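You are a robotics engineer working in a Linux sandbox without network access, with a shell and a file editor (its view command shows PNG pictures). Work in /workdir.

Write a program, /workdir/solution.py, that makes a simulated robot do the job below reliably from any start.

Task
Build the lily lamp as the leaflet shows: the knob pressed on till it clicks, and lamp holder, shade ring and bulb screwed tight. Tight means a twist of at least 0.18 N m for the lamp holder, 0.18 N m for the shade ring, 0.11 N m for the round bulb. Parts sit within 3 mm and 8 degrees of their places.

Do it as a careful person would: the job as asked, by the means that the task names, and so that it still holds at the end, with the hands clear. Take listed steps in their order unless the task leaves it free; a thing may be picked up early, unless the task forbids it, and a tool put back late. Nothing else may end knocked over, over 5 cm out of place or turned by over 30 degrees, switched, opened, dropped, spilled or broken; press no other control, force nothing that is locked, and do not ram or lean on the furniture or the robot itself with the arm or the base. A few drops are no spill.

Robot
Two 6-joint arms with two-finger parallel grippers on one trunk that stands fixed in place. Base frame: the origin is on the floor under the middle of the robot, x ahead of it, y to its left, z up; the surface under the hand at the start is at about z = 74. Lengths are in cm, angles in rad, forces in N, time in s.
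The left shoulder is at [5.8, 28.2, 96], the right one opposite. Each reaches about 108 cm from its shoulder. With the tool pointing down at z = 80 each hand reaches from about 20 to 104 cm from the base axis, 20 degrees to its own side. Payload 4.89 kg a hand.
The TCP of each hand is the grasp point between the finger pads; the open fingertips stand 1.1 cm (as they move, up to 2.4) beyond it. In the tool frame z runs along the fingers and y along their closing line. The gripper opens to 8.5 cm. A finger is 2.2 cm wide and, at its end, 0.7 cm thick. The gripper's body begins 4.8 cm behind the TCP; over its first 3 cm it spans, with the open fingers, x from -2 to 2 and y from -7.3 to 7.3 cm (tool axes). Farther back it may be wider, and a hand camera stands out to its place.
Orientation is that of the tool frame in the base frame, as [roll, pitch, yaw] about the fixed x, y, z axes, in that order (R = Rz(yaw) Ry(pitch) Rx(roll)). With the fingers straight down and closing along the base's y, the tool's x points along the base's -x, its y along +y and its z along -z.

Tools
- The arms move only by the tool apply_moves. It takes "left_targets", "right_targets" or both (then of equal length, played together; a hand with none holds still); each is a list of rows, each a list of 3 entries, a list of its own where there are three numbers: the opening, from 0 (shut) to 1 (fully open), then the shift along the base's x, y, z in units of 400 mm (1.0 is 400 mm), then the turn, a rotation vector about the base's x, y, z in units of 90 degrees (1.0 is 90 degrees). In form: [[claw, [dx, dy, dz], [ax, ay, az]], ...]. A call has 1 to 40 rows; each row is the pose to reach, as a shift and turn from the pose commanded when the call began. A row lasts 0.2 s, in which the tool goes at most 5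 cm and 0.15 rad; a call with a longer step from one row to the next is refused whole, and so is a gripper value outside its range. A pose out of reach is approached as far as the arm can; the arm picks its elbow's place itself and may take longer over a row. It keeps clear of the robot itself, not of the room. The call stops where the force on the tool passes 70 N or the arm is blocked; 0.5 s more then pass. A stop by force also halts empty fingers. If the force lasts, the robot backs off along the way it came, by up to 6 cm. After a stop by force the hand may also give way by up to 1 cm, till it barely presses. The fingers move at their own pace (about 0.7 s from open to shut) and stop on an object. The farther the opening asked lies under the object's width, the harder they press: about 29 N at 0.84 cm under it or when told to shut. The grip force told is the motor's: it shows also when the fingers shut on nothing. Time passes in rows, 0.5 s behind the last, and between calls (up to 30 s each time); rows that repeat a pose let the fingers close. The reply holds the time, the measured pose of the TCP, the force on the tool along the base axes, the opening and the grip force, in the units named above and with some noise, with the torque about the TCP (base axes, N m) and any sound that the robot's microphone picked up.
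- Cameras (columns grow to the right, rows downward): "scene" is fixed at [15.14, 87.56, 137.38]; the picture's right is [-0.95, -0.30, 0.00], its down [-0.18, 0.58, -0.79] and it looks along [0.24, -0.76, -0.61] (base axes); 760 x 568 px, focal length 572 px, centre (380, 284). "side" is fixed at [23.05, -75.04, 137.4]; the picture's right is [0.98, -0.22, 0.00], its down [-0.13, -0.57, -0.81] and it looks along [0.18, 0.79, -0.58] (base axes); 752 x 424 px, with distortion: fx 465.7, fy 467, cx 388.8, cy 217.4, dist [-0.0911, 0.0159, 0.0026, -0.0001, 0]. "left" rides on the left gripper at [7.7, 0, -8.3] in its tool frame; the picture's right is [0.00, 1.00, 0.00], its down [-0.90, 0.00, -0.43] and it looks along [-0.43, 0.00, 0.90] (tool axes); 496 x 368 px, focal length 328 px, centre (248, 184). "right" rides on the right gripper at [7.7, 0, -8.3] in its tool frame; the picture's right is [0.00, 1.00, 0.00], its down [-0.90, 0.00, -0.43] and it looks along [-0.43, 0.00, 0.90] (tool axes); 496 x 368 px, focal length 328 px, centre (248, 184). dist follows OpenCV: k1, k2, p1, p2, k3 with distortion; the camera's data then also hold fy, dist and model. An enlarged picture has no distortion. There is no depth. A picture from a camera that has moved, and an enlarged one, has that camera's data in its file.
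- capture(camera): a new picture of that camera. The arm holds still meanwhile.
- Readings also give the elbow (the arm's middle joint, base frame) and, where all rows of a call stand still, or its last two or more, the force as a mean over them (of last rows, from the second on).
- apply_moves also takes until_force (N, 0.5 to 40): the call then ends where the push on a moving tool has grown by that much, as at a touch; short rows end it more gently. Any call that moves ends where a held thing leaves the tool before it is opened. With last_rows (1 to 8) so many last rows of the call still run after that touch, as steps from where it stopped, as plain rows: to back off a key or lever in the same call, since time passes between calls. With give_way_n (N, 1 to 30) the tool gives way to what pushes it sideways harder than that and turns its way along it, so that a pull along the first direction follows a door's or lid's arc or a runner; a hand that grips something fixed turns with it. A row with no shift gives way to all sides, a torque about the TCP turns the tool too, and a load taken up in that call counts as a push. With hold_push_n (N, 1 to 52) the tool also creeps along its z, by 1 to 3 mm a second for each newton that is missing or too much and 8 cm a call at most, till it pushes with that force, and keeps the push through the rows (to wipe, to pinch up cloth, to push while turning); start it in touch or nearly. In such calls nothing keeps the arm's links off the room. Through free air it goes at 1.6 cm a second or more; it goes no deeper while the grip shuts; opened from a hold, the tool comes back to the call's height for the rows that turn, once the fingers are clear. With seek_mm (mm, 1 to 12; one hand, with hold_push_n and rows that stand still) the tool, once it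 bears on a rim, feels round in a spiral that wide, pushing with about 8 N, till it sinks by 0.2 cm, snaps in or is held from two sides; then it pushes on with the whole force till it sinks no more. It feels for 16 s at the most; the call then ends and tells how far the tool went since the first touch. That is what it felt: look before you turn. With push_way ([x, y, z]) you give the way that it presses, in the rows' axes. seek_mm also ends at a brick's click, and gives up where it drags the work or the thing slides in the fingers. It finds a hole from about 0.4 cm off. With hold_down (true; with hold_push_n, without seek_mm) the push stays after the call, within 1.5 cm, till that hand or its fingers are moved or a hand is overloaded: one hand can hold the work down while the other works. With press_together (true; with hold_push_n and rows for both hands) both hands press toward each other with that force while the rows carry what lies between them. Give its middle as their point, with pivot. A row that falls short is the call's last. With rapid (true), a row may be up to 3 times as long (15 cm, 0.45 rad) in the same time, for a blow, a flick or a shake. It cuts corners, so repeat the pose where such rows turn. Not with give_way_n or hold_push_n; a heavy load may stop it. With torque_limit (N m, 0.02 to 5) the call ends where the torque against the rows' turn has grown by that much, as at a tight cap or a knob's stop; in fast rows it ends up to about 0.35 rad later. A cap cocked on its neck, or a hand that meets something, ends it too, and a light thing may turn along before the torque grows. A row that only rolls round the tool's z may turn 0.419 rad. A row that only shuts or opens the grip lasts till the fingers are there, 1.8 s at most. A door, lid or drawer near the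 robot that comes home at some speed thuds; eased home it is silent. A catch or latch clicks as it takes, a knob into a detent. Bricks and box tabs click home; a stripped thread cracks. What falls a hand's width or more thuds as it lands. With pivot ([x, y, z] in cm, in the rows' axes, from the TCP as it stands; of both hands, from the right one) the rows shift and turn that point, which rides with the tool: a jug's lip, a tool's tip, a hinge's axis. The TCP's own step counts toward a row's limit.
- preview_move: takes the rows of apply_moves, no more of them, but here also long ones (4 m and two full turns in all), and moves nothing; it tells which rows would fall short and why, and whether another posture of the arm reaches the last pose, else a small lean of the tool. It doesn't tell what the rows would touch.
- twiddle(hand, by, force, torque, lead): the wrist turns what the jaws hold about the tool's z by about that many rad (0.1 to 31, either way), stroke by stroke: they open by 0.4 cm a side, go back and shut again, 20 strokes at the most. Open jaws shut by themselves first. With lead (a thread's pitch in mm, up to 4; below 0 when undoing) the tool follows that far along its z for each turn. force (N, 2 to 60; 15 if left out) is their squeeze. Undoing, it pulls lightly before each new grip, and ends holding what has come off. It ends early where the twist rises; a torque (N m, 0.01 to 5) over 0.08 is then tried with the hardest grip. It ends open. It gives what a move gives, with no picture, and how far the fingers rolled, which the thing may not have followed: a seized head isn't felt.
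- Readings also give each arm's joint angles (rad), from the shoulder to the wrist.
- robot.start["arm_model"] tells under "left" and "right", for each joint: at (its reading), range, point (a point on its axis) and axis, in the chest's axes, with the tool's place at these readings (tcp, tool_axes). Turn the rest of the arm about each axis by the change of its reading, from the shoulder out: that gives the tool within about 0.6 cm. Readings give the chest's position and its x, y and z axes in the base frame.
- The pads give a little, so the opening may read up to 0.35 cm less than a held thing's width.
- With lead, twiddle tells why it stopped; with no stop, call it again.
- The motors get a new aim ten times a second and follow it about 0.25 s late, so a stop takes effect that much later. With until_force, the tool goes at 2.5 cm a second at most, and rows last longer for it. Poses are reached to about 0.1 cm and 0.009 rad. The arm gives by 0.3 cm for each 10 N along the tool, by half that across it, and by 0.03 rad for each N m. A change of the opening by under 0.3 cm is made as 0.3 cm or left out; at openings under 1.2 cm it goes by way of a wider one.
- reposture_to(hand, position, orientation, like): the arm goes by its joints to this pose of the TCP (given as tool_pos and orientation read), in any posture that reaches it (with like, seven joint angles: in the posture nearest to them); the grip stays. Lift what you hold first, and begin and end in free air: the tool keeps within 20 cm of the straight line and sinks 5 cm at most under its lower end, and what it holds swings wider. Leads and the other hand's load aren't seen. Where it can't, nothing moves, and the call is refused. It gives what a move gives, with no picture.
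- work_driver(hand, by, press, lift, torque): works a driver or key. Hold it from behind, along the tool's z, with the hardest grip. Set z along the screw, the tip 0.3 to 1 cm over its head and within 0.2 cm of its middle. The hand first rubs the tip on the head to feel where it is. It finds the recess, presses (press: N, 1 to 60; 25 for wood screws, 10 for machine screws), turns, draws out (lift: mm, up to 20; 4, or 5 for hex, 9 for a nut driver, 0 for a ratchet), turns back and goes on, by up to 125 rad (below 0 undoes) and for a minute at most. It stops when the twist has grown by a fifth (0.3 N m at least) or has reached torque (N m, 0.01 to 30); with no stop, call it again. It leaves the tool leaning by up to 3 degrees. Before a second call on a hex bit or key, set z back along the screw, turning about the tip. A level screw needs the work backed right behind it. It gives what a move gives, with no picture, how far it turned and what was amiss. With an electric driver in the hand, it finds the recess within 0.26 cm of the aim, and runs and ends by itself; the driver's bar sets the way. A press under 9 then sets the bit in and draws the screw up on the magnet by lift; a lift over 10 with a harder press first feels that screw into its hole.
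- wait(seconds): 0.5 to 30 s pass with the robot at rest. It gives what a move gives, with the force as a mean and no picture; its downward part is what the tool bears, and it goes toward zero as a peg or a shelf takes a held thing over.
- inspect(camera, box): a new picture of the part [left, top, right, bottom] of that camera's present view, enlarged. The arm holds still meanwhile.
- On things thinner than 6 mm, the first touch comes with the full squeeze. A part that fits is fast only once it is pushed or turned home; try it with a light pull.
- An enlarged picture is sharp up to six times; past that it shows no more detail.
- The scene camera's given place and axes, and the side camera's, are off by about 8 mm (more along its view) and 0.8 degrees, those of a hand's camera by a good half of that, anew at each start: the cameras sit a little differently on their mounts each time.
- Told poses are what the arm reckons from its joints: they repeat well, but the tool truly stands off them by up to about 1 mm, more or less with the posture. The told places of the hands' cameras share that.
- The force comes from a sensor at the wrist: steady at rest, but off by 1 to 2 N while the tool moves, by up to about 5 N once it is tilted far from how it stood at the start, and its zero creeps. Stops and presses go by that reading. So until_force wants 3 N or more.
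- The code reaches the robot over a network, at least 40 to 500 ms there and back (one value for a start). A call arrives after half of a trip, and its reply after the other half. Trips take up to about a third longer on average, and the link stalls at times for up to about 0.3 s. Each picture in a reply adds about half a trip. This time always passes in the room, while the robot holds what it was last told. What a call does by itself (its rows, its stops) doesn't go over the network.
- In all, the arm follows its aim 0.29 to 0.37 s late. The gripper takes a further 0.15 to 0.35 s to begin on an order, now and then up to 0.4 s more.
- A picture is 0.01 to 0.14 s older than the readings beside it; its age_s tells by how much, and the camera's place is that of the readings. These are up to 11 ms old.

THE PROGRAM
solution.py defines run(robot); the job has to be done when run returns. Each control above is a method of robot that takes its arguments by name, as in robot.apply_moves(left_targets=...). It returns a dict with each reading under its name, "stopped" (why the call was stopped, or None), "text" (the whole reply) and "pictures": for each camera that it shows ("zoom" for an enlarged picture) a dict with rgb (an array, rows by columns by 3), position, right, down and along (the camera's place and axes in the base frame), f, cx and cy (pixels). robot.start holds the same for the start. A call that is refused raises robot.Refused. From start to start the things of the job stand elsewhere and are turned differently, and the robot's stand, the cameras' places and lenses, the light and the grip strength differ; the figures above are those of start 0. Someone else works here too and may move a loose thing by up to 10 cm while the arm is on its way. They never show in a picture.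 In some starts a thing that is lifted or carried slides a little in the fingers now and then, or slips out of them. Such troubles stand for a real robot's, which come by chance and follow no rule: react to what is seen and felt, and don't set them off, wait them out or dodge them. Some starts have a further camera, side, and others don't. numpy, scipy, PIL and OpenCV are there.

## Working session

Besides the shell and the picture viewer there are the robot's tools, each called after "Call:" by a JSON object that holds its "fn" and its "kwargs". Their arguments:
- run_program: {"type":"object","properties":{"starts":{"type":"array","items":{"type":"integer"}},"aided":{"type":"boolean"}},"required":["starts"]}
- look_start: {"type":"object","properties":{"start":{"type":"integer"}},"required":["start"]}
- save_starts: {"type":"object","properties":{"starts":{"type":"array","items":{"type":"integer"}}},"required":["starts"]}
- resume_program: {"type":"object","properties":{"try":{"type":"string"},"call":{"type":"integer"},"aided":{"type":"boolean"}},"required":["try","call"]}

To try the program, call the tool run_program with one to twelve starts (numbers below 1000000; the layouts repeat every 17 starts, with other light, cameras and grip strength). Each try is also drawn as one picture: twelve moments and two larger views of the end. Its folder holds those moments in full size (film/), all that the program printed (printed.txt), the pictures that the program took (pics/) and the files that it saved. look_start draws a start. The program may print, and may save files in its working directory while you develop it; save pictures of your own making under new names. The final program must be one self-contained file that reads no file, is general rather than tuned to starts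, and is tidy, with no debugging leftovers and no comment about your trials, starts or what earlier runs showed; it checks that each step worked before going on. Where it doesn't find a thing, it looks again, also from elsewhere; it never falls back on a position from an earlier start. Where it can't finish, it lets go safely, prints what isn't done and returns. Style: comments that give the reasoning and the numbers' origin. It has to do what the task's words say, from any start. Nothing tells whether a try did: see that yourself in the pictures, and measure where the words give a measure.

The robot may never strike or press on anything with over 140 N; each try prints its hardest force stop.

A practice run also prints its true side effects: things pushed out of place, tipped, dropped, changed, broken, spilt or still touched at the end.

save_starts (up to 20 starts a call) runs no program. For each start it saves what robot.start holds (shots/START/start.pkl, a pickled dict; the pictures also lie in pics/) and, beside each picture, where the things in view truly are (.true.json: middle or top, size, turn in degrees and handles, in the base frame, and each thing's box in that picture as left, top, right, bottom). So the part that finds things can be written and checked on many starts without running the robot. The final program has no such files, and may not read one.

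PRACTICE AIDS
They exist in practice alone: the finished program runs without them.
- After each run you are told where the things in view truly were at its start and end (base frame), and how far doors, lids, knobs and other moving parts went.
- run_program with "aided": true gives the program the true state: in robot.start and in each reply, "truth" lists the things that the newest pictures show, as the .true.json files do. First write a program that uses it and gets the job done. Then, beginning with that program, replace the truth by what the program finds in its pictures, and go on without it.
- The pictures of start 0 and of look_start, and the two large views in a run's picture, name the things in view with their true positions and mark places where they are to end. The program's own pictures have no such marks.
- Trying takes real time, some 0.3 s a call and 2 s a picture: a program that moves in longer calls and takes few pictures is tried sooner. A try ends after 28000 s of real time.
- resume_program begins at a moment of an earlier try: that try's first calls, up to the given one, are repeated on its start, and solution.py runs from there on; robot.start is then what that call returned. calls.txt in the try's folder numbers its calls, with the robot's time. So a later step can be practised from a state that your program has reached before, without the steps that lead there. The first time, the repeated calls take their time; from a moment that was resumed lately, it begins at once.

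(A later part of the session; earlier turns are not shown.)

```bash
cd /workdir && cat dev/src/20_arm.py dev/src/30_edges.py
```

```text
# ---------------------------------------------------------------------------- arms

# Link lengths and joint ranges, as robot.start["arm_model"] gives them for the right arm;
# the left arm is its mirror image. The ranges are cut short by a margin, and to where
# preview_move finds the elbow clear of the trunk and the hand clear of the forearm.
ARM_BASE = np.array([6.0, -42.0, 96.0])
UPPER_ARM, FOREARM, SIDE_STEP, WRIST_STEP, HAND_LENGTH = 42.5, 39.2, 13.4, 10.0, 24.2
JOINT_LOW = np.array([-2.8, -0.72, 0.3, -1.05, 0.55, -2.97])
JOINT_HIGH = np.array([2.8, 1.85, 2.70, 4.65, 2.5, 2.97])
# Where the tool waits while the other arm works, and the first two joints there.
PARKING, PARKED_JOINTS = np.array([42.0, -58.0, 112.0]), (-0.765, -0.29)
# Balls round these points of the tool and round the wrist's joints keep the hand as far
# from the axis of an upper arm as preview_move wants it.
HAND_POINTS, HAND_BALL = np.array([(0, 0, 0), (0, 0, -12), (6, 0, -9.5)]), 15.0

FULL_GAP = 8.5
ROW_STEP, ROW_TURN, ROW_ROLL = 4.5, 0.14, 0.40   # a tenth under what a row may do
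MAX_ROWS = 40


def upper_arm(q1, q2):
    """The two ends of the right upper arm's axis."""
    out, across = np.array([np.cos(q1), np.sin(q1), 0]), np.array([-np.sin(q1), np.cos(q1), 0])
    return ARM_BASE + SIDE_STEP * across + np.outer((0, UPPER_ARM), np.sin(q2) * out + np.cos(q2) * UP)


def distance_to_line(points, a, b):
    share = np.clip((points - a) @ (b - a) / norm(b - a) ** 2, 0, 1)
    return norm(points - a - share[:, None] * (b - a)).min()


class Arm:
    """One arm: its readings, its inverse kinematics and its moves."""

    def __init__(self, link, side):
        self.link, self.side = link, side
        self.sign = 1.0 if side == "right" else -1.0
        self.mirror = np.array([1.0, self.sign, 1.0])
        self.base = ARM_BASE * self.mirror
        self.opening = 0.0 if self.read("grasp_force") > 5 else min(self.gap, FULL_GAP)

    def read(self, name):
        return np.array(self.link.readings[f"{self.side}_{name}"])

    @property
    def pose(self):
        return pose(self.read("tool_pos"), Rotation.from_euler("xyz", self.read("orientation")).as_matrix())

    @property
    def gap(self):
        return float(self.read("finger_gap"))

    @property
    def roll(self):
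        """The last joint, counted positive about the tool's z."""
        return self.sign * self.read("joint angles")[6]

    def solve(self, T):
        """Joint angles (elbow up) for a tool pose, and the places of the wrist's middle,
        of the joint before it and of the forearm's end; None where the arm is too short."""
        x, y, z = T[:3, :3].T * self.mirror
        wrist = T[:3, 3] * self.mirror - HAND_LENGTH * z - ARM_BASE
        radius = np.hypot(wrist[0], wrist[1])
        if radius <= SIDE_STEP:
            return None
        q1 = np.arctan2(wrist[1], wrist[0]) - np.arcsin(SIDE_STEP / radius)
        out, across = np.array([np.cos(q1), np.sin(q1), 0]), np.array([-np.sin(q1), np.cos(q1), 0])
        q5 = np.arccos(np.clip(z @ across, -1, 1))
        step = unit((z @ out) * UP - z[2] * out)
        knuckle = wrist - WRIST_STEP * step
        a, b = knuckle @ out, knuckle[2]
        bend = (a * a + b * b - UPPER_ARM ** 2 - FOREARM ** 2) / (2 * UPPER_ARM * FOREARM)
        if abs(bend) >= 1:
            return None
        q3 = np.arccos(bend)
        q2 = np.arctan2(a, b) - np.arctan2(FOREARM * np.sin(q3), UPPER_ARM + FOREARM * bend)
        q4 = (q2 + q3 + np.pi / 2 - np.arctan2(step @ out, step[2]) + 1.3) % TURN - 1.3
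        q6 = np.arctan2(step @ y, -step @ x)
        places = (np.array([wrist, knuckle, knuckle - SIDE_STEP * across]) + ARM_BASE) * self.mirror
        return np.array([q1, q2, q3, q4, q5, q6]), places

    def reaches(self, T):
        """Whether the joints allow T, with the hand clear of its own upper arm and of the parked one."""
        found = self.solve(T)
        if found is None or np.any((found[0] < JOINT_LOW) | (found[0] > JOINT_HIGH)):
            return False
        hand = np.vstack([carry(T, HAND_POINTS), found[1][:2]]) * self.mirror
        return all(distance_to_line(hand, *ends) > HAND_BALL
                   for ends in (upper_arm(*found[0][:2]), upper_arm(*PARKED_JOINTS) * [1, -1, 1]))

    def roll_at(self, T):
        found = self.solve(T)
        if found is None:
            raise OutOfReach(f"the {self.side} arm is too short")
        return found[0][5]

    def rolled(self, T, roll):
        """The pose T, turned about the tool's z till the last joint stands at roll."""
        return T @ spin(z=roll - self.roll_at(T))

    # ---- paths: lists of poses, a row apart

    @staticmethod
    def eased(rows):
        """Shares of a way that takes so many rows at full pace; half pace at its ends
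        keeps the arm from overshooting."""
        pace = np.ones(int(np.ceil(rows + 1 + 1e-6)))
        pace[[0, -1]] = 0.5
        return np.cumsum(pace) / pace.sum()

    def line(self, A, B, step=ROW_STEP, turn=ROW_TURN):
        way, twist = B[:3, 3] - A[:3, 3], rotvec(B @ inverse(A))
        return [pose(A[:3, 3] + u * way, rot(u * twist) @ A[:3, :3])
                for u in self.eased(max(norm(way) / step, norm(twist) / turn))]

    def arc(self, A, B):
        """A way from A to B that bends round the arm's base, near which the tool can't go,
        and on which the last joint runs evenly, so never into its stop. None if out of reach."""
        ends = [T[:3, 3] - self.base for T in (A, B)]
        a, b = (np.array([np.hypot(p[0], p[1]), np.arctan2(p[1], p[0]), p[2]]) for p in ends)
        lean = between(A[:3, 2], B[:3, 2])
        if self.solve(A) is None or self.solve(B) is None:
            return None
        first, last = self.roll_at(A), self.roll_at(B)

        def at(u):
            radius, bearing, height = a + u * (b - a)
            T = pose(self.base + [radius * np.cos(bearing), radius * np.sin(bearing), height],
                     rot(u * lean) @ A[:3, :3])
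            return self.rolled(T, first + u * (last - first)) if self.solve(T) else None

        coarse = [at(u) for u in np.linspace(0, 1, 9)]
        if any(T is None for T in coarse):
            return None
        rows = 8.4 * max(max(norm(Q[:3, 3] - P[:3, 3]) / ROW_STEP, norm(rotvec(Q @ inverse(P))) / ROW_TURN)
                         for P, Q in zip(coarse, coarse[1:]))
        path = [at(u) for u in self.eased(rows)]
        return None if any(T is None for T in path) else path

    def climbs(self, T, height):
        """Ways from T up to a height. The first is straight. Far out and close in the arm
        can't do that, so the second rises a little and swings upright to where it moves freely."""
        out, low = (T[:3, 3] - self.base) * [1, 1, 0], shift(z=5) @ T
        easy = pose(self.base * [1, 1, 0] + unit(out) * np.clip(norm(out), 45, 66) + height * UP,
                    rot(between(T[:3, 2], -UP)) @ T[:3, :3])
        swing = self.solve(easy) and self.arc(low, self.rolled(easy, self.roll_at(T)))
        return [(self.line(T, raised(T, height)), [])] + ([(self.line(T, low), swing)] if swing else [])

    # ---- moves

    def play(self, path, **options):
        """Runs a path with the present opening. Tells why it stopped early, or None."""
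        claw = float(np.clip(self.opening / FULL_GAP, 0, 1))
        for first in range(0, len(path), MAX_ROWS):
            here = self.pose
            rows = [[claw, ((T[:3, 3] - here[:3, 3]) / 40).tolist(),
                     (rotvec(T @ inverse(here)) / (np.pi / 2)).tolist()] for T in path[first:first + MAX_ROWS]]
            reply = self.link.call("apply_moves", **{f"{self.side}_targets": rows}, **options)
            if reply["stopped"]:
                return reply["stopped"]
        return None

    def follow(self, path):
        """A move through free air, which has to arrive. Rows count from the commanded pose,
        which a push may have left a centimetre or two off the measured one; a second move mends that."""
        stopped = self.play(path)
        if not stopped and 0.25 < norm(self.pose[:3, 3] - path[-1][:3, 3]) < 2.5:
            stopped = self.play(self.line(self.pose, path[-1]))
        if stopped:
            raise Setback(f"the {self.side} arm didn't get through: {stopped}")
        if norm(self.pose[:3, 3] - path[-1][:3, 3]) > 0.5:
            raise OutOfReach(f"the {self.side} arm fell short")

    def go(self, T, step=ROW_STEP):
        self.follow(self.line(self.pose, T, step))

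    def feel(self, rise, force, step):
        """Moves straight up or down till the push has grown by force; tells whether it has."""
        return self.play(self.line(self.pose, shift(z=rise) @ self.pose, step), until_force=force) is not None

    def seek(self, force):
        """Feels round on a rim till the held part sinks, then pushes it down with force."""
        self.play([self.pose] * 3, hold_push_n=force, seek_mm=4, push_way=[0, 0, -1])

    def set_fingers(self, opening):
        """A row that only works the grip lasts till the fingers are there."""
        self.opening = opening
        claw = float(np.clip(opening / FULL_GAP, 0, 1))
        self.link.call("apply_moves", **{f"{self.side}_targets": [[claw, [0, 0, 0], [0, 0, 0]]] * 2})

    def twist(self, angle, pace=ROW_ROLL, **options):
        """Rolls the tool about its own z."""
        count = int(np.ceil(abs(angle) / pace))
        axis, claw = self.pose[:3, 2], float(np.clip(self.opening / FULL_GAP, 0, 1))
        rows = [[claw, [0, 0, 0], (axis * angle * (i + 1) / count / (np.pi / 2)).tolist()] for i in range(count)]
        return self.link.call("apply_moves", **{f"{self.side}_targets": rows}, **options)["stopped"]


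class Link:
    """The line to the robot; it keeps the newest readings, which picture replies lack."""

    def __init__(self, robot):
        self.robot = robot
        self.readings = robot.start if "left_tool_pos" in robot.start else robot.wait(seconds=0.5)
        self.clicked = False    # whether a snap has been heard since this was last reset

    def call(self, name, **arguments):
        try:
            reply = getattr(self.robot, name)(**arguments)
        except self.robot.Refused as refusal:
            raise Setback(f"{name} was refused: {refusal}") from refusal
        if "left_tool_pos" in reply:
            self.readings = reply
        self.clicked |= "snap" in str(reply.get("heard"))
        return reply


# ------------------------------------------------------------------------ pictures

# The hand camera's place and axes (right, down, along) in the tool's frame, as the task gives them.
NOMINAL_MOUNT = pose((7.69, 0, -8.3), rot((0, -np.arcsin(0.43), 0)) @ rot((0, 0, np.pi / 2)))
PICTURE_SIZE, PICTURE_FOCAL = np.array([496, 368]), 328.0

# Mean and spread of each material's tones less the board's, from pictures under many lights.
BOARD_RGB = np.array([170.0, 137.0, 96.0])
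PAINTS = {"wood": ((-0.03, 0.00, 0.00), (0.20, 0.035, 0.03)),
          "table": ((0.05, -0.245, -0.35), (0.25, 0.03, 0.025)),
          "white": ((0.15, -0.195, -0.325), (0.25, 0.03, 0.025)),
          "cream": ((0.12, -0.14, -0.08), (0.25, 0.04, 0.045)),
          "black": ((-1.20, -0.20, -0.30), (0.33, 0.09, 0.11)),
          "olive": ((-0.55, -0.38, 0.06), (0.30, 0.07, 0.12)),
          "dark green": ((-1.25, -0.88, 0.19), (0.40, 0.20, 0.12)),
          "green": ((-0.67, -2.30, 0.46), (0.25, 0.60, 0.12)),
          "deep pink": ((-0.12, 0.84, -0.72), (0.25, 0.14, 0.09)),
          "pale pink": ((0.15, 0.17, -0.47), (0.25, 0.09, 0.05)),
          "brass": ((-0.35, 0.14, 0.72), (0.45, 0.16, 0.20))}
UNSEEN = 0.3    # the likeness given to what a picture can't show: a little less than even


def tones_of(rgb):
    """Brightness and two hues in logarithms, where a colour cast is a mere offset; the 16 keeps
    the grain of dark places down. Shadows change only the brightness, so that counts less."""
    r, g, b = np.moveaxis(np.log(rgb + 16), -1, 0)
    return np.stack([0.25 * (r + 2 * g + b), 1.5 * (r - g), 1.2 * (g - b)], -1).astype(np.float32)


class Camera:
    """How a hand camera sits on its tool, and how it renders colours."""

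    def __init__(self):
        self.mount, self.gains, self.paints = NOMINAL_MOUNT, np.ones(3), dict(PAINTS)


class View:
    """A picture of a hand camera, with the tool's pose and the fingers' gap as it was taken."""

    def __init__(self, camera, picture, tool, gap):
        self.camera, self.tool, self.gap = camera, tool, round(gap, 1)
        self.rgb = cv2.GaussianBlur(np.asarray(picture["rgb"], np.float32), (0, 0), 0.7)
        self.tones = tones_of(self.rgb)
        self.focal, self.centre = picture["f"], np.array([picture["cx"], picture["cy"]]) - 0.5
        self.size = np.array(self.rgb.shape[1::-1])

    @property
    def eye(self):
        return self.tool @ self.camera.mount

    def pixels(self, seen):
        """Picture places of points in the camera's frame."""
        return self.centre + self.focal * seen[..., :2] / np.maximum(seen[..., 2:], 0.1)

    def project(self, points):
        return self.pixels(carry(inverse(self.eye), points))

    def rays(self, pixels):
        flat = (np.asarray(pixels, float) - self.centre) / self.focal
        return unit(np.concatenate([flat, np.ones_like(flat[..., :1])], -1)) @ self.eye[:3, :3].T

    def on_level(self, pixels, height):
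        rays, eye = self.rays(pixels), self.eye[:3, 3]
        return eye + rays * (height - eye[2]) / np.minimum(rays[..., 2:], -0.05)

    def inside(self, pixels, border=3):
        return np.all((pixels > border) & (pixels < self.size - 1 - border), axis=-1)

    def shows(self, points, models):
        """Which points are in the picture, and behind neither the fingers nor these (shape, pose) pairs."""
        to_camera = inverse(self.eye)
        seen = carry(to_camera, points)
        shown = self.inside(self.pixels(seen))
        if shown.any():
            screens = [(finger_shape(self.gap), self.tool), *models]
            shown[shown] = ~hidden(seen[shown], triangles_of(screens, to_camera))
        return shown

    @property
    def grid(self):
        return np.dstack(np.meshgrid(np.arange(self.size[0]), np.arange(self.size[1])))

    def covered(self, models):
        """A mask of the pixels that these (shape, pose) pairs fill."""
        mask = np.zeros(self.size[::-1], np.uint8)
        for shape, T in models:
            corners = carry(inverse(self.eye) @ T, shape.corners)
            for face in self.pixels(corners[corners[..., 2].min(1) > 1]):
                cv2.fillConvexPoly(mask, np.round(face * 4).astype(np.int32), 1, shift=2)
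        return cv2.dilate(mask, np.ones((3, 3))) > 0

    def fingers(self):
        return self.covered([(finger_shape(self.gap), self.tool)])

    def over(self, board, level):
        """For each pixel, the place on a level that it looks at, in the board's frame."""
        return carry(inverse(board), self.on_level(self.grid, level))[..., :2]

    def colours(self):
        return tones_of(self.rgb * self.camera.gains) - tones_of(BOARD_RGB)

    def paint_distances(self):
        """How many spreads each pixel lies from each material. Where red or blue is at the
        sensor's limit, the true colour may have any more of it."""
        colours, full, distances = self.colours(), self.rgb > 240, {}
        for name, (mean, spread) in self.camera.paints.items():
            off = (colours - np.float32(mean)) / np.float32(spread)
            off[full[..., 0] & (off[..., 1] < 0), 1] = 0
            off[full[..., 2] & (off[..., 2] > 0), 2] = 0
            distances[name] = norm(off)
        return distances

    def likeness(self, kind, board):
        """For each pixel, from 0 to 1, how much more it is like this kind of part than like any other
        material. A colour over 4.5 spreads from all is none of them; glare has lost its colour."""
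        distances = dict(self.paint_distances)
        on_board = np.all(np.abs(self.over(board, BOARD_LEVEL)) < BOARD_HALF - 0.3, axis=-1)
        distances["table"] = np.where(on_board, np.inf, distances["table"])
        own = np.min([distances.pop(name) for name in kind.paints], axis=0)
        likeness = np.clip(0.5 + 0.4 * (np.min(list(distances.values()), axis=0).clip(max=4.5) - own), 0, 1)
        likeness[self.rgb[..., 1] > 245] = 0.7
        likeness[self.fingers] = UNSEEN
        return likeness.astype(np.float32)


# ------------------------------------------------------------------- fitting edges

def triangles_of(models, to_camera):
    """The triangles of (shape, pose) pairs in a camera's frame."""
    return np.vstack([carry(to_camera @ T, shape.triangles) for shape, T in models])


def hidden(seen, triangles):
    """Which points lie behind one of the triangles; all in a camera's frame."""
    triangles = triangles[triangles[:, :, 2].min(1) > 0.5]
    rays, flat = seen / seen[:, 2:], triangles[..., :2] / triangles[..., 2:]
    near = np.all((flat.max(1) > rays[:, :2].min(0)) & (flat.min(1) < rays[:, :2].max(0)), axis=1)
    a, b, c = np.moveaxis(triangles[near], 1, 0)
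    volume = (a * np.cross(b, c)).sum(1)
    solid = np.abs(volume) > 1e-7
    # A ray is a mix of a triangle's corners; it hits where all three shares are positive.
    shares = [rays.astype(np.float32) @ (np.cross(p, q)[solid] / volume[solid, None]).T.astype(np.float32)
              for p, q in ((b, c), (c, a), (a, b))]
    hit = np.minimum(np.minimum(shares[0], shares[1]), shares[2]) > 0
    return np.any(hit & ((shares[0] + shares[1] + shares[2]) * (seen[:, 2:] - 0.12) > 1), axis=1)


def visible_lines(view, shape, T, others=()):
    """The edge points of a shape at T that the view shows, past itself, the fingers
    and the other (shape, pose) pairs."""
    points, ways = shape.lines(carry(inverse(T), view.eye[:3, 3]), 0.1 + 0.025 * shape.radius)
    shown = view.shows(carry(T, points), [(shape, T), *others])
    return points[shown], ways[shown]


def seek_edges(view, pixels, normals, reach):
    """Looks across each expected edge, about reach pixels far. Gives the offset of the
    likeliest edge, and its worth from 0 to 1, which sinks with weakness and distance."""
    step = max(0.7, reach / 6)
    offsets = step * np.arange(-int(2.5 * reach / step) - 3, int(2.5 * reach / step) + 4)
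    along = normals[:, ::-1] * [1, -1]
    profile = 0
    for aside in (-1.5, 0, 1.5):
        places = ((pixels + aside * along)[:, None] + offsets[:, None] * normals[:, None]).astype(np.float32)
        profile = profile + cv2.remap(view.tones, places, None, cv2.INTER_LINEAR, borderMode=cv2.BORDER_REPLICATE) / 3
    slope = norm(profile[:, 2:] - profile[:, :-2])
    before, here, after = slope[:, :-2], slope[:, 1:-1], slope[:, 2:]
    peak = offsets[2:-2] + step * np.clip(0.5 * (after - before) / np.maximum(2 * here - before - after, 1e-6), -0.5, 0.5)
    # Grain alone makes slopes up to about 0.025; 0.1 more is a plain edge.
    strength = np.maximum(here - 0.025, 0) * ((here >= before) & (here >= after))
    nearness = np.exp(-0.5 * (peak / reach) ** 2)
    best = (np.arange(len(pixels)), (strength / (strength + 0.2) * nearness).argmax(1))
    return peak[best], (strength / (strength + 0.05) * nearness)[best]


def fit_edges(scene, doubt, reaches):
    """Finds the parameters for which the shapes' edges lie on those in the pictures.

    scene(parameters) lists (view, shape, pose, other things in the way); doubt is how far
    each parameter may be expected to lie from zero. The search narrows through reaches (cm).
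    Gives the parameters and the worth of every edge point in the last round."""
    doubt = np.asarray(doubt, float)
    x, worth = np.zeros(len(doubt)), np.zeros(0)

    def frames(parameters):
        return [inverse(view.eye) @ T for view, _, T, _ in scene(parameters)]

    for reach in reaches:
        sights = [(view, *visible_lines(view, shape, T, others)) for view, shape, T, others in scene(x)]
        for _ in range(3):
            nudged = [frames(x + 1e-4 * direction) for direction in np.eye(len(x))]
            slopes, misses, weights, worths = [], [], [], []
            for i, ((view, points, ways), M) in enumerate(zip(sights, frames(x))):
                if len(points) == 0:
                    continue
                seen = carry(M, points)
                pixels = view.pixels(seen)
                normals = unit(view.pixels(carry(M, points + 0.01 * ways)) - pixels)[:, ::-1] * [1, -1]
                wide = max(1.0, reach * view.focal / max(seen[:, 2].mean(), 1))
                miss, good = seek_edges(view, pixels, normals, wide)
                slopes.append(np.stack([((view.pixels(carry(N[i], points)) - pixels) * normals).sum(1) / 1e-4
                                        for N in nudged], 1))
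                misses.append(miss)
                weights.append(good / wide ** 2)
                worths.append(good)
            if not slopes:
                return x, np.zeros(0)
            J, miss, weight, worth = np.vstack(slopes), *map(np.concatenate, (misses, weights, worths))
            x = x + np.linalg.solve(J.T @ (J * weight[:, None]) + np.diag(doubt ** -2),
                                    J.T @ (weight * miss) - x / doubt ** 2)
    return x, worth
```

```bash
cd /workdir && cat dev/src/40_find.py dev/src/45_lamp.py
```

```text
# ------------------------------------------------------------------ finding things

def find_board(views):
    """The board's pose from overviews: the rectangle of its size that is yellower within than without."""
    share = np.linspace(-1, 1, 25)[:, None]
    sides = [(np.array(normal), np.array(normal[::-1])) for normal in ((1, 0), (-1, 0), (0, 1), (0, -1))]
    rim = np.vstack([(normal + share * along) * BOARD_HALF for normal, along in sides])
    outward = np.repeat([normal for normal, _ in sides], len(share), axis=0)
    places = np.stack(np.meshgrid(np.arange(30.0, 90), np.arange(-25.0, 30)), -1).reshape(-1, 1, 2)
    best, board = 0.0, None
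    for yaw in np.arange(-12, 13, 3) * DEG:
        score = 0
        for view in views:
            yellow = np.where(view.fingers, np.nan, cv2.blur(view.tones[..., 2], (5, 5)))
            samples = []
            for aside in (-1.5, 1.5):
                flat = places + (rim + aside * outward) @ rot((0, 0, yaw))[:2, :2].T
                pixels = view.project(np.dstack([flat, np.full(flat.shape[:2], BOARD_LEVEL)])).astype(np.float32)
                samples.append(cv2.remap(yellow, pixels, None, cv2.INTER_NEAREST, borderValue=np.nan))
            score = score + np.nan_to_num(np.clip(samples[0] - samples[1], -0.35, 0.35)).mean(1)
        if score.max() > best:
            best, board = score.max(), upright((*places[score.argmax(), 0], BOARD_LEVEL), yaw)
    # The step to the table is 0.35, and two overviews see most of the rim.
    return fit_board(views, board, (1.5, 0.7, 0.4)) if best > 0.15 else None


def fit_board(views, board, reaches):
    def placed(x):
        return shift(x[0], x[1]) @ board @ spin(z=x[2])

    return placed(fit_edges(lambda x: [(view, BOARD, placed(x), ()) for view in views], (2, 2, 0.05), reaches)[0])


def balance(view, board):
    """Learns a camera's colours from the board and from the table at its ends. The white
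    whorl differs from the table by so little that it has to be told relative to that."""
    camera, outside = view.camera, np.abs(view.over(board, BOARD_LEVEL)) - BOARD_HALF
    on_board = (outside.max(-1) < -1.5) & ~view.fingers
    wood = on_board & (norm(view.tones[..., 1:] - np.median(view.tones[on_board], axis=0)[1:]) < 0.06)
    camera.gains = BOARD_RGB / np.median(view.rgb[wood], axis=0)
    table = (np.abs(outside.max(-1) - 3) < 1.5) & (view.paint_distances["table"] < 3) & (view.rgb.max(-1) < 240)
    if table.sum() > 300:
        offset = (np.median(view.colours()[table], axis=0) - PAINTS["table"][0]) * [0, 1, 1]
        camera.paints.update({name: (PAINTS[name][0] + offset, PAINTS[name][1]) for name in ("table", "white")})


def ground_level(board, points):
    """The height of what lies under these points: the board or the table."""
    on_board = np.all(np.abs(carry(inverse(board), points)[..., :2]) < BOARD_HALF, axis=-1)
    return np.where(on_board, BOARD_LEVEL, TABLE_LEVEL)


@functools.lru_cache(maxsize=None)
def attitudes(kind):
    """Rotations about 18 degrees apart that cover all ways for a part to stand, lean or lie."""
    spins = np.arange(0, kind.period - 1e-6, min(kind.period / 6, 15 * DEG)) if kind.period else [0.0]
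    return np.array([rot((tilt * np.cos(way), tilt * np.sin(way), 0)) @ rot((0, 0, turn)) for tilt in kind.tilts
                     for way in np.linspace(0, TURN, max(1, round(20 * np.sin(tilt))), endpoint=False)
                     for turn in spins])


def about_middle(kind, axes, middles):
    """The poses of a part with these axes and middles."""
    poses = np.tile(np.eye(4), (len(axes), 1, 1))
    poses[:, :3, :3], poses[:, :3, 3] = axes, middles - axes @ kind.shape.middle
    return poses


def depth_below_middle(kind, axes):
    return -((kind.shape.points - kind.shape.middle) @ axes[..., 2, :].T).min(0)


def match_outlines(view, likeness, kind, poses, slack):
    """How well a part's outline at each of these poses, which share their middle, matches the likeness,
    at the best shift of up to slack (in part radii). Half of a score is for standing out against a band
    around it, half for leaving nothing nearby unexplained. Gives the scores and the shifts in pixels."""
    shape, size = kind.shape, 14     # the picture is scaled till the part's radius is 14 pixels
    middle = carry(inverse(view.eye) @ poses[0], shape.middle)
    centre, scale = view.pixels(middle), shape.radius * view.focal / middle[2] / size
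    half, slack = size + 6, int(slack * size)
    steps = scale * np.arange(-half - slack, half + slack + 1)
    window = cv2.remap(cv2.GaussianBlur(likeness, (0, 0), 0.4 * scale),
                       (np.dstack(np.meshgrid(steps, steps)) + centre).astype(np.float32), None,
                       cv2.INTER_LINEAR, borderValue=UNSEEN)
    side = 2 * half + 1
    patches = np.lib.stride_tricks.sliding_window_view(window, (side, side)).reshape(-1, side * side)

    M = (inverse(view.eye) @ poses).astype(np.float32)
    cloud = shape.cloud(round(shape.radius / size / 1.5, 2)).astype(np.float32)
    seen = cloud[(cloud[:, 2] >= kind.painted[0]) & (cloud[:, 2] <= kind.painted[1])] @ M[:, :3, :3].transpose(0, 2, 1) + M[:, None, :3, 3]
    column, row = np.moveaxis(np.clip(np.round((view.pixels(seen) - centre) / scale) + half, 2, side - 3).astype(int), -1, 0)
    within = np.zeros((len(poses), side, side), np.uint8)
    within[np.arange(len(poses))[:, None], row, column] = 1
    band = cv2.dilate(within.reshape(-1, side), np.ones((5, 5))).reshape(within.shape) - within
    within, band = (mask.reshape(len(poses), -1).astype(np.float32) for mask in (within, band))
    contrast = (within / within.sum(1, keepdims=True) - band / band.sum(1, keepdims=True)) @ patches.T
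    within -= within.mean(1, keepdims=True)
    spread = norm(within)[:, None]
    scores = (contrast + within @ patches.T / spread / np.maximum(spread, side * patches.std(1))) / 2
    row, column = np.divmod(scores.argmax(1), 2 * slack + 1)
    return scores.max(1), scale * (np.stack([column, row], 1) - slack)


def colour_share(thing, views, board, screens):
    """How much the pictures have a thing's own colour where they should show it, from 0 to 1."""
    kind, values = thing.kind, []
    cloud = kind.shape.cloud(round(kind.shape.radius / 12, 2))
    points = carry(thing.pose, cloud[(cloud[:, 2] >= kind.painted[0]) & (cloud[:, 2] <= kind.painted[1])])
    for view in views:
        column, row = np.round(view.project(points[view.shows(points, [thing.model] + screens)])).astype(int).T
        values.extend(view.likeness(kind, board)[row, column])
    return np.mean(values) if values else 0.0


def guesses(view, likeness, kind, pixel, level):
    """The best (score, thing) near a pixel for each of the ways to rest on a level:
    upright, leaning, lying and upside down."""
    axes = attitudes(kind)
    heights = level + depth_below_middle(kind, axes)
    scores, shifts = match_outlines(view, likeness, kind, about_middle(kind, axes, view.on_level(pixel, heights[0])), 0.6)
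    ways = np.digitize(np.arccos(np.clip(axes[:, 2, 2], -1, 1)), np.array([9, 45, 135]) * DEG)
    found = []
    for way in np.unique(ways):
        i = np.where(ways == way, scores, -1).argmax()
        middle = view.on_level(pixel + shifts[i], heights[i])
        found.append((scores[i], Thing(kind, pose(middle - axes[i] @ kind.shape.middle, axes[i]))))
    return found


def spots(view, likeness, kind, level, count):
    """The pixels that stand out most in the likeness, at the size of this kind of part."""
    radius = kind.shape.radius * view.focal / (view.eye[2, 3] - level)
    shrink = max(1.0, radius / 6)
    small = cv2.resize(likeness, None, fx=1 / shrink, fy=1 / shrink, interpolation=cv2.INTER_AREA)
    near, far = (cv2.GaussianBlur(small, (0, 0), share * radius / shrink) for share in (0.55, 1.5))
    response = near - far
    peaks = np.argwhere((response >= cv2.dilate(response, np.ones((7, 7)))) & (response > 0.06))
    peaks = peaks[np.argsort(-response[tuple(peaks.T)])[:count]]
    return (peaks[:, ::-1] + 0.5) * shrink - 0.5


def fit_thing(thing, views, screens, doubt, reaches, frame=None):
    """Moves a thing till its edges fit, and tells how well they do. The doubts are for shifts along
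    and turns about the axes of the frame, which is upright in the thing's middle if not given."""
    frame = pose(thing.middle) if frame is None else frame
    within = inverse(frame) @ thing.pose

    def placed(x):
        return frame @ pose(x[:3], rot(x[3:])) @ within

    x, worth = fit_edges(lambda x: [(view, thing.kind.shape, placed(x), screens) for view in views], doubt, reaches)
    return Thing(thing.kind, placed(x)), (worth.mean() if len(worth) > 10 else 0.0)


def search(views, kind, count, board, known):
    """Looks through pictures from above for so many parts of a kind, beside the known things."""
    found = []
    for view in views:
        likeness = view.likeness(kind, board)
        likeness[view.covered([thing.model for thing in known])] = 0.1
        # Beyond the table's near edge, 5 cm from the board's, floor and stand mimic dark parts.
        beyond = view.over(board, TABLE_LEVEL)[..., 0] < -BOARD_HALF[0] - 5
        likeness[beyond] = np.minimum(likeness[beyond], UNSEEN)
        for pixel in spots(view, likeness, kind, BOARD_LEVEL, count + 2):
            level = float(ground_level(board, view.on_level(pixel, BOARD_LEVEL)))
            for score, thing in guesses(view, likeness, kind, pixel, level):
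                # Most parts rest the usual way, and the leaflet behind the board has pictures of them all.
                behind = carry(inverse(board), thing.middle)[0] > BOARD_HALF[0]
                found.append((score - 0.06 * (abs(tilt_of(thing.pose) - kind.tilts[0]) > 0.1) - 0.25 * behind, view, thing))
    chosen = []
    for score, view, thing in sorted(found, key=lambda entry: -entry[0]):
        if score > 0.3 and len(chosen) < count and all(
                norm(thing.middle - other.middle) > max(2.1, 0.7 * kind.shape.radius) for other in chosen):
            lean = 1e-3 if tilt_of(thing.pose) < 0.1 else 0.1
            chosen.append(fit_thing(thing, [view], [], (0.5, 0.5, 0.05, lean, lean, 0.1), (0.4, 0.2))[0])
    return chosen


def suggestions(views, maps, kind, middle):
    """A few clearly different poses for a part near a middle that match its outline in all views."""
    axes, total, normal, pull = attitudes(kind), 0, 0, 0
    for view, likeness in zip(views, maps):
        scores, shifts = match_outlines(view, likeness, kind, about_middle(kind, axes, middle), 0.7)
        rays = view.rays(view.project(middle) + shifts)
        across = np.eye(3) - rays[:, :, None] * rays[:, None]
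        total, normal, pull = total + scores / len(views), normal + across, pull + across @ view.eye[:3, 3]
    poses = about_middle(kind, axes, np.linalg.solve(normal, pull[..., None])[..., 0])    # where the rays meet
    telling, chosen = ([0, 2] if kind is LEAF else [2]), []
    for i in np.argsort(-total):
        if len(chosen) < 5 and total[i] > total.max() - 0.2 and all(
                (axes[i] * T[:3, :3]).sum(0)[telling].min() < np.cos(30 * DEG) for T in chosen):
            chosen.append(poses[i])
    return [Thing(kind, T) for T in chosen]


def measure(thing, views, board, others):
    """A part's exact pose from close pictures out of different directions, or None if they
    don't show it. Every way to rest is tried, since from above they look much alike."""
    kind, screens = thing.kind, [other.model for other in others]
    maps = [np.where(v.covered(screens), UNSEEN, v.likeness(kind, board)) for v in views]

    def judged(guess, reaches):
        fitted, worth = fit_thing(guess, views, screens, (0.5, 0.5, 0.5, 0.2, 0.2, 0.2), reaches)
        outline = np.mean([match_outlines(v, m, kind, fitted.pose[None], 0.15)[0][0] for v, m in zip(views, maps)])
        return worth + outline, outline, fitted

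    tries = [judged(guess, (0.6, 0.3, 0.15, 0.08, 0.05)) for guess in suggestions(views, maps, kind, thing.middle)]
    _, outline, best = max(tries, key=lambda entry: entry[0])
    if tilt_of(best.pose) > 4 * DEG:
        # A shadow's edge can hold a tilted part's fit off by some degrees; new starts shake it loose.
        tries += [judged(Thing(kind, pose(best.middle, rot(turn)) @ shift(*-best.middle) @ best.pose), (0.3, 0.15, 0.08, 0.05))
                  for turn in 10 * DEG * np.vstack([np.eye(3), -np.eye(3)])]
        _, outline, best = max(tries, key=lambda entry: entry[0])
    return settle(best, views, board, screens) if outline > 0.25 else None


def resting(kind, axes, place, level):
    """A part with these axes, its middle over a place and its lowest point on a level."""
    middle = np.append(place[:2], level + depth_below_middle(kind, axes))
    return Thing(kind, pose(middle - axes @ kind.shape.middle, axes))


def settle(thing, views, board, screens):
    """Pictures from above tell tilt and height least well. So a part that is close to
    standing or lying flat on the board or the table is taken to do just that."""
    kind = thing.kind
    if kind.reversible and tilt_of(thing.pose) > np.pi / 2:
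        thing = Thing(kind, thing.pose @ turned_over(kind))
    tilt, cloud = tilt_of(thing.pose), thing.cloud()
    levels = np.unique(ground_level(board, cloud))
    level = levels[np.abs(levels - cloud[:, 2].min()).argmin()]
    if tilt < 4 * DEG and abs(level - cloud[:, 2].min()) < 0.3:
        flat = 0.0
    elif kind.lying and abs(tilt - kind.lying) < 14 * DEG and len(levels) == 1:
        flat = kind.lying
    else:
        return thing
    axes = rot(unit(between(UP, thing.pose[:3, 2])) * (flat - tilt)) @ thing.pose[:3, :3]
    return fit_thing(resting(kind, axes, thing.middle, level), views, screens,
                     (0.2, 0.2, 1e-4, 1e-5, 1e-5, 0.1), (0.15, 0.08, 0.04))[0]


def turned_over(kind):
    return shift(z=kind.height) @ spin(x=np.pi)


# ---------------------------------------------------------------- finding the lamp

def assembled(foot, mounted):
    """The lamp's things in the base frame, from the foot's pose and the parts in its frame."""
    return [Thing(FOOT, foot)] + [Thing(part.kind, foot @ part.pose) for part in mounted]


def mean_over(views, maps, points, poses):
    """For each pose, the mean of the views' maps over the points that ride on it."""
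    places = points @ poses[:, :3, :3].transpose(0, 2, 1) + poses[:, None, :3, 3]
    samples = np.array([cv2.remap(values, view.project(places).astype(np.float32), None, cv2.INTER_LINEAR,
                                  borderValue=np.nan) for view, values in zip(views, maps)])
    seen = np.isfinite(samples).sum((0, 2))
    return np.nansum(samples, (0, 2)) / np.maximum(seen, len(points))


def lamp_likeness(views, board, things, poses, screens=()):
    """How well each pose of the lamp puts these things of it onto their own colours. Only the
    points count that the screens, (shape, pose) pairs, leave in sight from high above."""
    eye, scores, weights = inverse(shift(z=50) @ spin(x=np.pi)), [], []
    for thing in things:
        cloud = thing.kind.shape.cloud(0.5)
        points = carry(thing.pose, cloud[cloud[:, 2] <= thing.kind.painted[1]])
        if screens:
            points = points[~hidden(carry(eye, points), triangles_of(screens, eye))]
        if len(points):
            scores.append(mean_over(views, [view.likeness(thing.kind, board) for view in views],
                                    points[::len(points) // 80 + 1], poses))
            weights.append(len(points))
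    return np.average(scores, axis=0, weights=weights)


def find_lamp(views, board, mounted, yaw):
    """The foot's pose to a centimetre, from overviews of the board; None if they don't show it."""
    xs, ys = (np.arange(-half, half) for half in BOARD_HALF)
    poses = np.array([upright(carry(board, (x, y, 0)), yaw) for x in xs for y in ys])
    things = assembled(np.eye(4), mounted)
    scores = lamp_likeness(views, board, [thing for thing in things if thing.kind in (FOOT, CALYX, LARGE, MEDIUM, SMALL)],
                           poses, [thing.model for thing in things])
    return poses[scores.argmax()] if scores.max() > 0.45 else None


def find_lamp_yaw(views, board, foot, mounted):
    """The foot's pose with its turn. On the bare foot only the knob's shaft tells that: a small
    spot that is less olive than what is round it, and unlike glare is so from every side."""
    poses = np.array([foot @ spin(z=turn) for turn in np.arange(0, 360, 2) * DEG])
    if mounted:
        return poses[lamp_likeness(views, board, [part for part in mounted if part.kind in (KNOB, LEAF)], poses).argmax()]
    maps = []
    for view in views:
        olive, scale = view.likeness(FOOT, board), view.focal / norm(view.eye[:3, 3] - foot[:3, 3])
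        maps.append(cv2.GaussianBlur(olive, (0, 0), 0.7 * scale) - cv2.GaussianBlur(olive, (0, 0), 0.15 * scale))
    return poses[mean_over(views, maps, SHAFT + np.outer((0.4, 0.7, 1.0), UP) * SHAFT_LENGTH, poses).argmax()]


def fit_lamp(views, foot, mounted, screens, doubt, reaches):
    """Shifts and turns the lamp till the edges of its fast parts fit; tells how well they do."""
    def placed(x):
        return shift(*x[:3]) @ foot @ spin(z=x[3])

    def scene(x):
        things = assembled(placed(x), mounted)
        return [(view, *thing.model, [other.model for other in things if other is not thing] + screens)
                for view in views for thing in things if thing.kind in (FOOT, KNOB, HOLDER)]

    x, worth = fit_edges(scene, doubt, reaches)
    return placed(x), worth


def calibrate(views, foot, reaches):
    """Sets a camera's mount from its pictures of the bare foot, and gives the foot's pose. The
    mount is told to be off by some 5 mm and 0.5 degrees; rolling the hand tells that from the foot's place."""
    camera, start = views[0].camera, views[0].camera.mount

    def scene(x):
        camera.mount = start @ pose(x[:3], rot(x[3:6]))
        return [(view, FOOT.shape, shift(x[6], x[7]) @ foot @ spin(z=x[8]), ()) for view in views]

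    x, worth = fit_edges(scene, [0.5] * 3 + [0.01] * 3 + [1, 1, 0.05], reaches)
    return scene(x)[0][2], (worth.mean() if len(worth) else 0.0)
```

```bash
cd /workdir && cat dev/src/50_plan.py
```

```text
# ------------------------------------------------------------------ keeping clear

CORNERS = np.array(list(itertools.product((-1, 1), repeat=3)))
JOINT_RADIUS = 6.0      # of balls round the joints of the wrist
LEAST_ROOM = 0.3        # three times the error of the arm and of what is measured


def box_distances(coordinates, gap):
    """How far each of the hand's boxes is from points, whose x, y and z in the tool's frame are given."""
    middles, halves = hand_boxes(round(gap, 1))
    return np.sqrt(sum(np.maximum(np.abs(along - middle[:, None]) - half[:, None], 0) ** 2
                       for along, middle, half in zip(coordinates, middles.T, halves.T)))


class Room:
    """What the hand must keep clear of. The fingertips may come close to what they work
    on (near); everything else of the hand, and all other things (far), want more room."""

    def __init__(self, board, near, far):
        self.board = board
        rim = BOARD.cloud(0.4)
        rim = rim[(rim[:, 2] == 0) & np.any(np.abs(rim[:, :2]) > BOARD_HALF - 0.01, axis=1)]
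        close = np.vstack([carry(board, rim)] + [thing.cloud() for thing in near])
        self.points = np.asfortranarray(np.vstack([close] + [thing.cloud() for thing in far]))
        self.is_near = np.arange(len(self.points)) < len(close)
        self.tree = cKDTree(self.points)

    def headroom(self, points):
        """How far points are from the ground and from the zones of things that aren't measured:
        the leaflet, which leans back from just behind the board and ends at z = 100.5; the potted
        flowers beyond the board's far right corner; and the robot's own trunk."""
        x, y, _ = np.moveaxis(carry(inverse(self.board), points), -1, 0)
        z = points[..., 2]
        leaflet = np.maximum(0.89 * (BOARD_HALF[0] + 0.5 + 0.5 * (z - TABLE_LEVEL) - x), z - 101.5)
        flowers = np.max([24 - x, y + 46, z - 110], axis=0)
        trunk = np.maximum(points[..., 0] - 16, z - 112)
        return np.min([z - ground_level(self.board, points), leaflet, flowers, trunk], axis=0)

    def hand_room(self, T, gap):
        """The room round the hand at T, up to 4 cm; below zero if even the fingertips lack theirs."""
        middles, halves = hand_boxes(round(gap, 1))
        free = self.headroom(carry(T, middles[:, None] + halves[:, None] * CORNERS)).min(1)
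        tips, rest = free[:4].min(), min(free[4:].min(), 4.0)
        x, y, z = local = (T[:3, :3].T @ (self.points - T[:3, 3]).T).astype(np.float32)
        around = (np.abs(x - 2) < 12) & (np.abs(y) < 12) & (np.abs(z + 13) < 20)
        if around.any():
            distances = box_distances(local[:, around], gap)
            to_tips, near = distances[:4].min(0), self.is_near[around]
            tips = min(tips, to_tips[near].min(initial=4))
            rest = min(rest, to_tips[~near].min(initial=4), distances[4:].min())
        return rest if tips > 0.08 else -1.0

    def way_room(self, poses, gap):
        """The least room round the hand along a way."""
        least = np.inf
        for T in poses:
            least = min(least, self.hand_room(T, gap))
            if least < LEAST_ROOM:
                break
        return least

    def room_for(self, points):
        return min(self.tree.query(points, distance_upper_bound=8)[0].min(), self.headroom(points).min())

    def suits(self, arm, T):
        """Whether the arm reaches T with its wrist clear."""
        return arm.reaches(T) and self.room_for(arm.solve(T)[1]) > JOINT_RADIUS


# ---------------------------------------------------------------- planning a grip

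# For each kind: the width that the pads close on; the heights on the part, best first, that the pads'
# lowest corner may come down to (over the petals' necks, over the holder's flange); and the directions
# in which they can close (on a whorl between the petals).
ALL_ROUND, BETWEEN_PETALS = np.arange(0, 360, 15), np.arange(30, 360, 60)
GRIPS = {KNOB: (2.2, (0.3,), ALL_ROUND), SLEEVE: (2.18, (0.7, 0.3), ALL_ROUND),
         LEAF: (2.37, (0.2, 0.45), ALL_ROUND), CALYX: (2.58, (0.5,), np.arange(0, 360, 18)),
         HOLDER: (2.72, (2.2,), ALL_ROUND), RING: (4.16, (0.25, 0.5), ALL_ROUND),
         BULB: (2 * GLOBE_RADIUS, (GLOBE_HEIGHT - 1,), ALL_ROUND),
         LARGE: (4.1, (0.5,), BETWEEN_PETALS), MEDIUM: (4.1, (0.5,), BETWEEN_PETALS), SMALL: (4.1, (0.5,), BETWEEN_PETALS)}
PLAY = 0.9              # how much wider than a part the fingers open
STEEPEST = 65 * DEG     # beyond this lean the wrist comes down to the table
FARTHEST_ACROSS = 30    # farther to the other side, a hand meets the other arm


def width_of(kind):
    return GRIPS[kind][0]


def grip(kind, closing, lean, floor, lying):
    """The tool's pose in a part's frame: closing across its axis in the given direction, and
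    leaning from that axis about the closing line."""
    tip, slant = tip_reach(width_of(kind)), abs(lean)
    axes = spin(z=closing - np.pi / 2) @ spin(y=-lean) @ FINGERS_DOWN
    if kind is BULB:
        return shift(z=GLOBE_HEIGHT) @ axes @ shift(z=GLOBE_HEIGHT - floor - tip)
    if slant > np.pi / 2:
        return turned_over(kind) @ grip(kind, -closing, np.sign(lean) * (np.pi - slant), 0.3, lying)
    # A leaning pad covers most of a low hub if its lowest corner is near the part's axis. On a lying
    # part its other corner (the pad is 2.2 wide) has to stay 0.2 over the ground.
    aside = max(0.3, 1.1 - 1.55 * slant, (2.2 * np.cos(slant) - width_of(kind) / 2 + 0.2) if lying else 0)
    corners = carry(axes, [(-1.1, 0, tip), (1.1, 0, tip)])
    lowest, other = corners[np.argsort(corners[:, 2])]
    return pose(unit((lowest - other) * [1, 1, 0]) * aside + floor * UP - lowest) @ axes


def grips(kind, tilt, straight):
    """All grips on a part that is so tilted, each with a cost. A straight grip has the tool along its axis."""
    _, floors, closings = GRIPS[kind]
    leans = [0.0] if straight else np.unique(np.round(np.append(np.arange(-170, 180, 10) * DEG, [tilt, -tilt]), 3))
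    rolls = np.arange(-90, 90, 30) * DEG if kind is BULB and not straight else [0.0]    # a ball takes any
    for closing, lean, roll, (rank, floor) in itertools.product(closings * DEG, leans, rolls, enumerate(floors)):
        yield 0.15 * rank + 0.3 * abs(roll), grip(kind, closing, lean, floor, tilt > 60 * DEG) @ spin(z=roll)


def spares_petals(kind, G):
    """Whether the shut fingers touch only the hub. If they met a petal, they would turn the part."""
    cloud = kind.shape.cloud(0.15)
    reach = norm(cloud[:, :2])
    petals = cloud[(reach > width_of(kind) / 2 + 0.1) & (reach < 4.5)]
    return not kind.period or box_distances(carry(inverse(G), petals).T, width_of(kind)).min() > 0.08


def grip_centre(kind):
    """The place on a part's axis that lies between the pads."""
    floor = GRIPS[kind][1][0]
    return UP * (GLOBE_HEIGHT if kind is BULB else (floor + min(kind.height, floor + 2)) / 2)


def squared(thing):
    """The frames to lay grips out in. A round part's is turned so that x points downhill, which makes
    one closing line level; a reversible part has one for each end."""
    T = thing.pose
    if not thing.kind.period:
        T = pose(T[:3, 3], rot(between(UP, T[:3, 2])) @ rot((0, 0, np.arctan2(T[1, 2], T[0, 2]) * (tilt_of(T) > 0.01))))
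    return [T, T @ turned_over(thing.kind)] if thing.kind.reversible and tilt_of(T) > 45 * DEG else [T]


def lean_of(tool):
    return np.pi - tilt_of(tool)


def way_in(P, threaded):
    """The poses on the way to a grip P: a start, a place to look from, and one just over it.
    The way runs along the fingers, or along the rod if the part is threaded onto that."""
    over = shift(z=2) @ P
    return [shift(z=back) @ over if threaded else over @ shift(z=-back) for back in (9, 4.5, 0)]


def above(T, heights=(0, 1.5, 3.5, 6, 9, 12, 16)):
    return [shift(z=height) @ T for height in heights]


class Plan:
    """A hand, a part with the tool's pose on it (both in the base frame), and where the part goes."""

    def __init__(self, arm, thing, pick, goal, cost):
        self.arm, self.thing, self.pick, self.goal, self.cost = arm, thing, pick, goal, cost


def best_plan(arms, thing, goals, pick_room, place_room, lamp_room, straight=False, shunned=()):
    """The cheapest grip that can take a thing and bring it to one of the goal poses, or None.
    Leaning costs, so does little room, and so does reaching over to the other arm's side.

    The goals differ only by turns about the upright. pick_room has the thing in it; lamp_room and
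    place_room haven't. Plans like the shunned ones are passed over."""
    kind, gap = thing.kind, width_of(thing.kind) + PLAY
    options = []
    for T in squared(thing):
        for cost, G in grips(kind, tilt_of(T), straight):
            at_pick, at_goal = lean_of(T @ G), lean_of(goals[0] @ G)
            if max(at_pick, at_goal) < STEEPEST:
                # Fingers that close on a slope push the part along before they both hold it.
                options.append((cost + at_pick ** 2 + at_goal ** 2 + at_goal + 2 * (T @ G)[2, 1] ** 2, T, G))

    rooms = {}

    def room_to_place(Q):
        key = np.round(Q, 2).tobytes()
        if key not in rooms:
            rooms[key] = min(place_room.hand_room(Q, gap - PLAY), place_room.way_room(above(Q), gap))
        return rooms[key]

    best = None
    for cost, T, G in sorted(options, key=lambda option: option[0]):
        if best and cost + 0.15 > best.cost:
            break
        if not spares_petals(kind, G) or not any(room_to_place(goal @ G) >= LEAST_ROOM for goal in goals):
            continue
        P = T @ G
        path = way_in(P, thing.threaded)
        path += above(path[0], (4, 8, 13))
        able = [arm for arm in arms if arm.sign * P[1, 3] < FARTHEST_ACROSS and all(pick_room.suits(arm, X) for X in [P] + path[:4])
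                and not any(plan.arm is arm and norm(rotvec(P @ inverse(plan.pick))) < 0.3
                            and norm(P[:3, 3] - plan.pick[:3, 3]) < 2 for plan in shunned)]
        room = pick_room.way_room([P] + path, gap) if able else 0
        if room < LEAST_ROOM or not (thing.threaded or all(
                lamp_room.room_for(carry(X @ inverse(P), thing.cloud(0.6))) > 0.2 for X in path)):
            continue
        for arm, goal in itertools.product(able, goals):
            Q = goal @ G
            total = (cost + 0.3 / min(room, 2) + 0.01 * max(0, arm.sign * P[1, 3] + 5))
            if (best and total + 0.15 > best.cost) or not arm.reaches(Q):
                continue
            total += 0.01 * abs(arm.roll_at(P) - arm.roll_at(Q)) + 0.3 * max(0, abs(arm.roll_at(Q)) - 2.5, abs(arm.roll_at(P)) - 2.5)
            if room_to_place(Q) < LEAST_ROOM:
                continue
            total += 0.3 / min(room_to_place(Q), 2)
            if (best is None or total < best.cost) and all(place_room.suits(arm, X) for X in above(Q, (0, 16))):
                best = Plan(arm, Thing(kind, T, thing.threaded), P, goal, total)
    return best


def alike(kind, T):
    """The poses in which a part would look as it does at T; for a round part, a choice of them."""
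    return [T @ spin(z=turn) for turn in np.arange(0, TURN - 1e-6, kind.period or 15 * DEG)]
```

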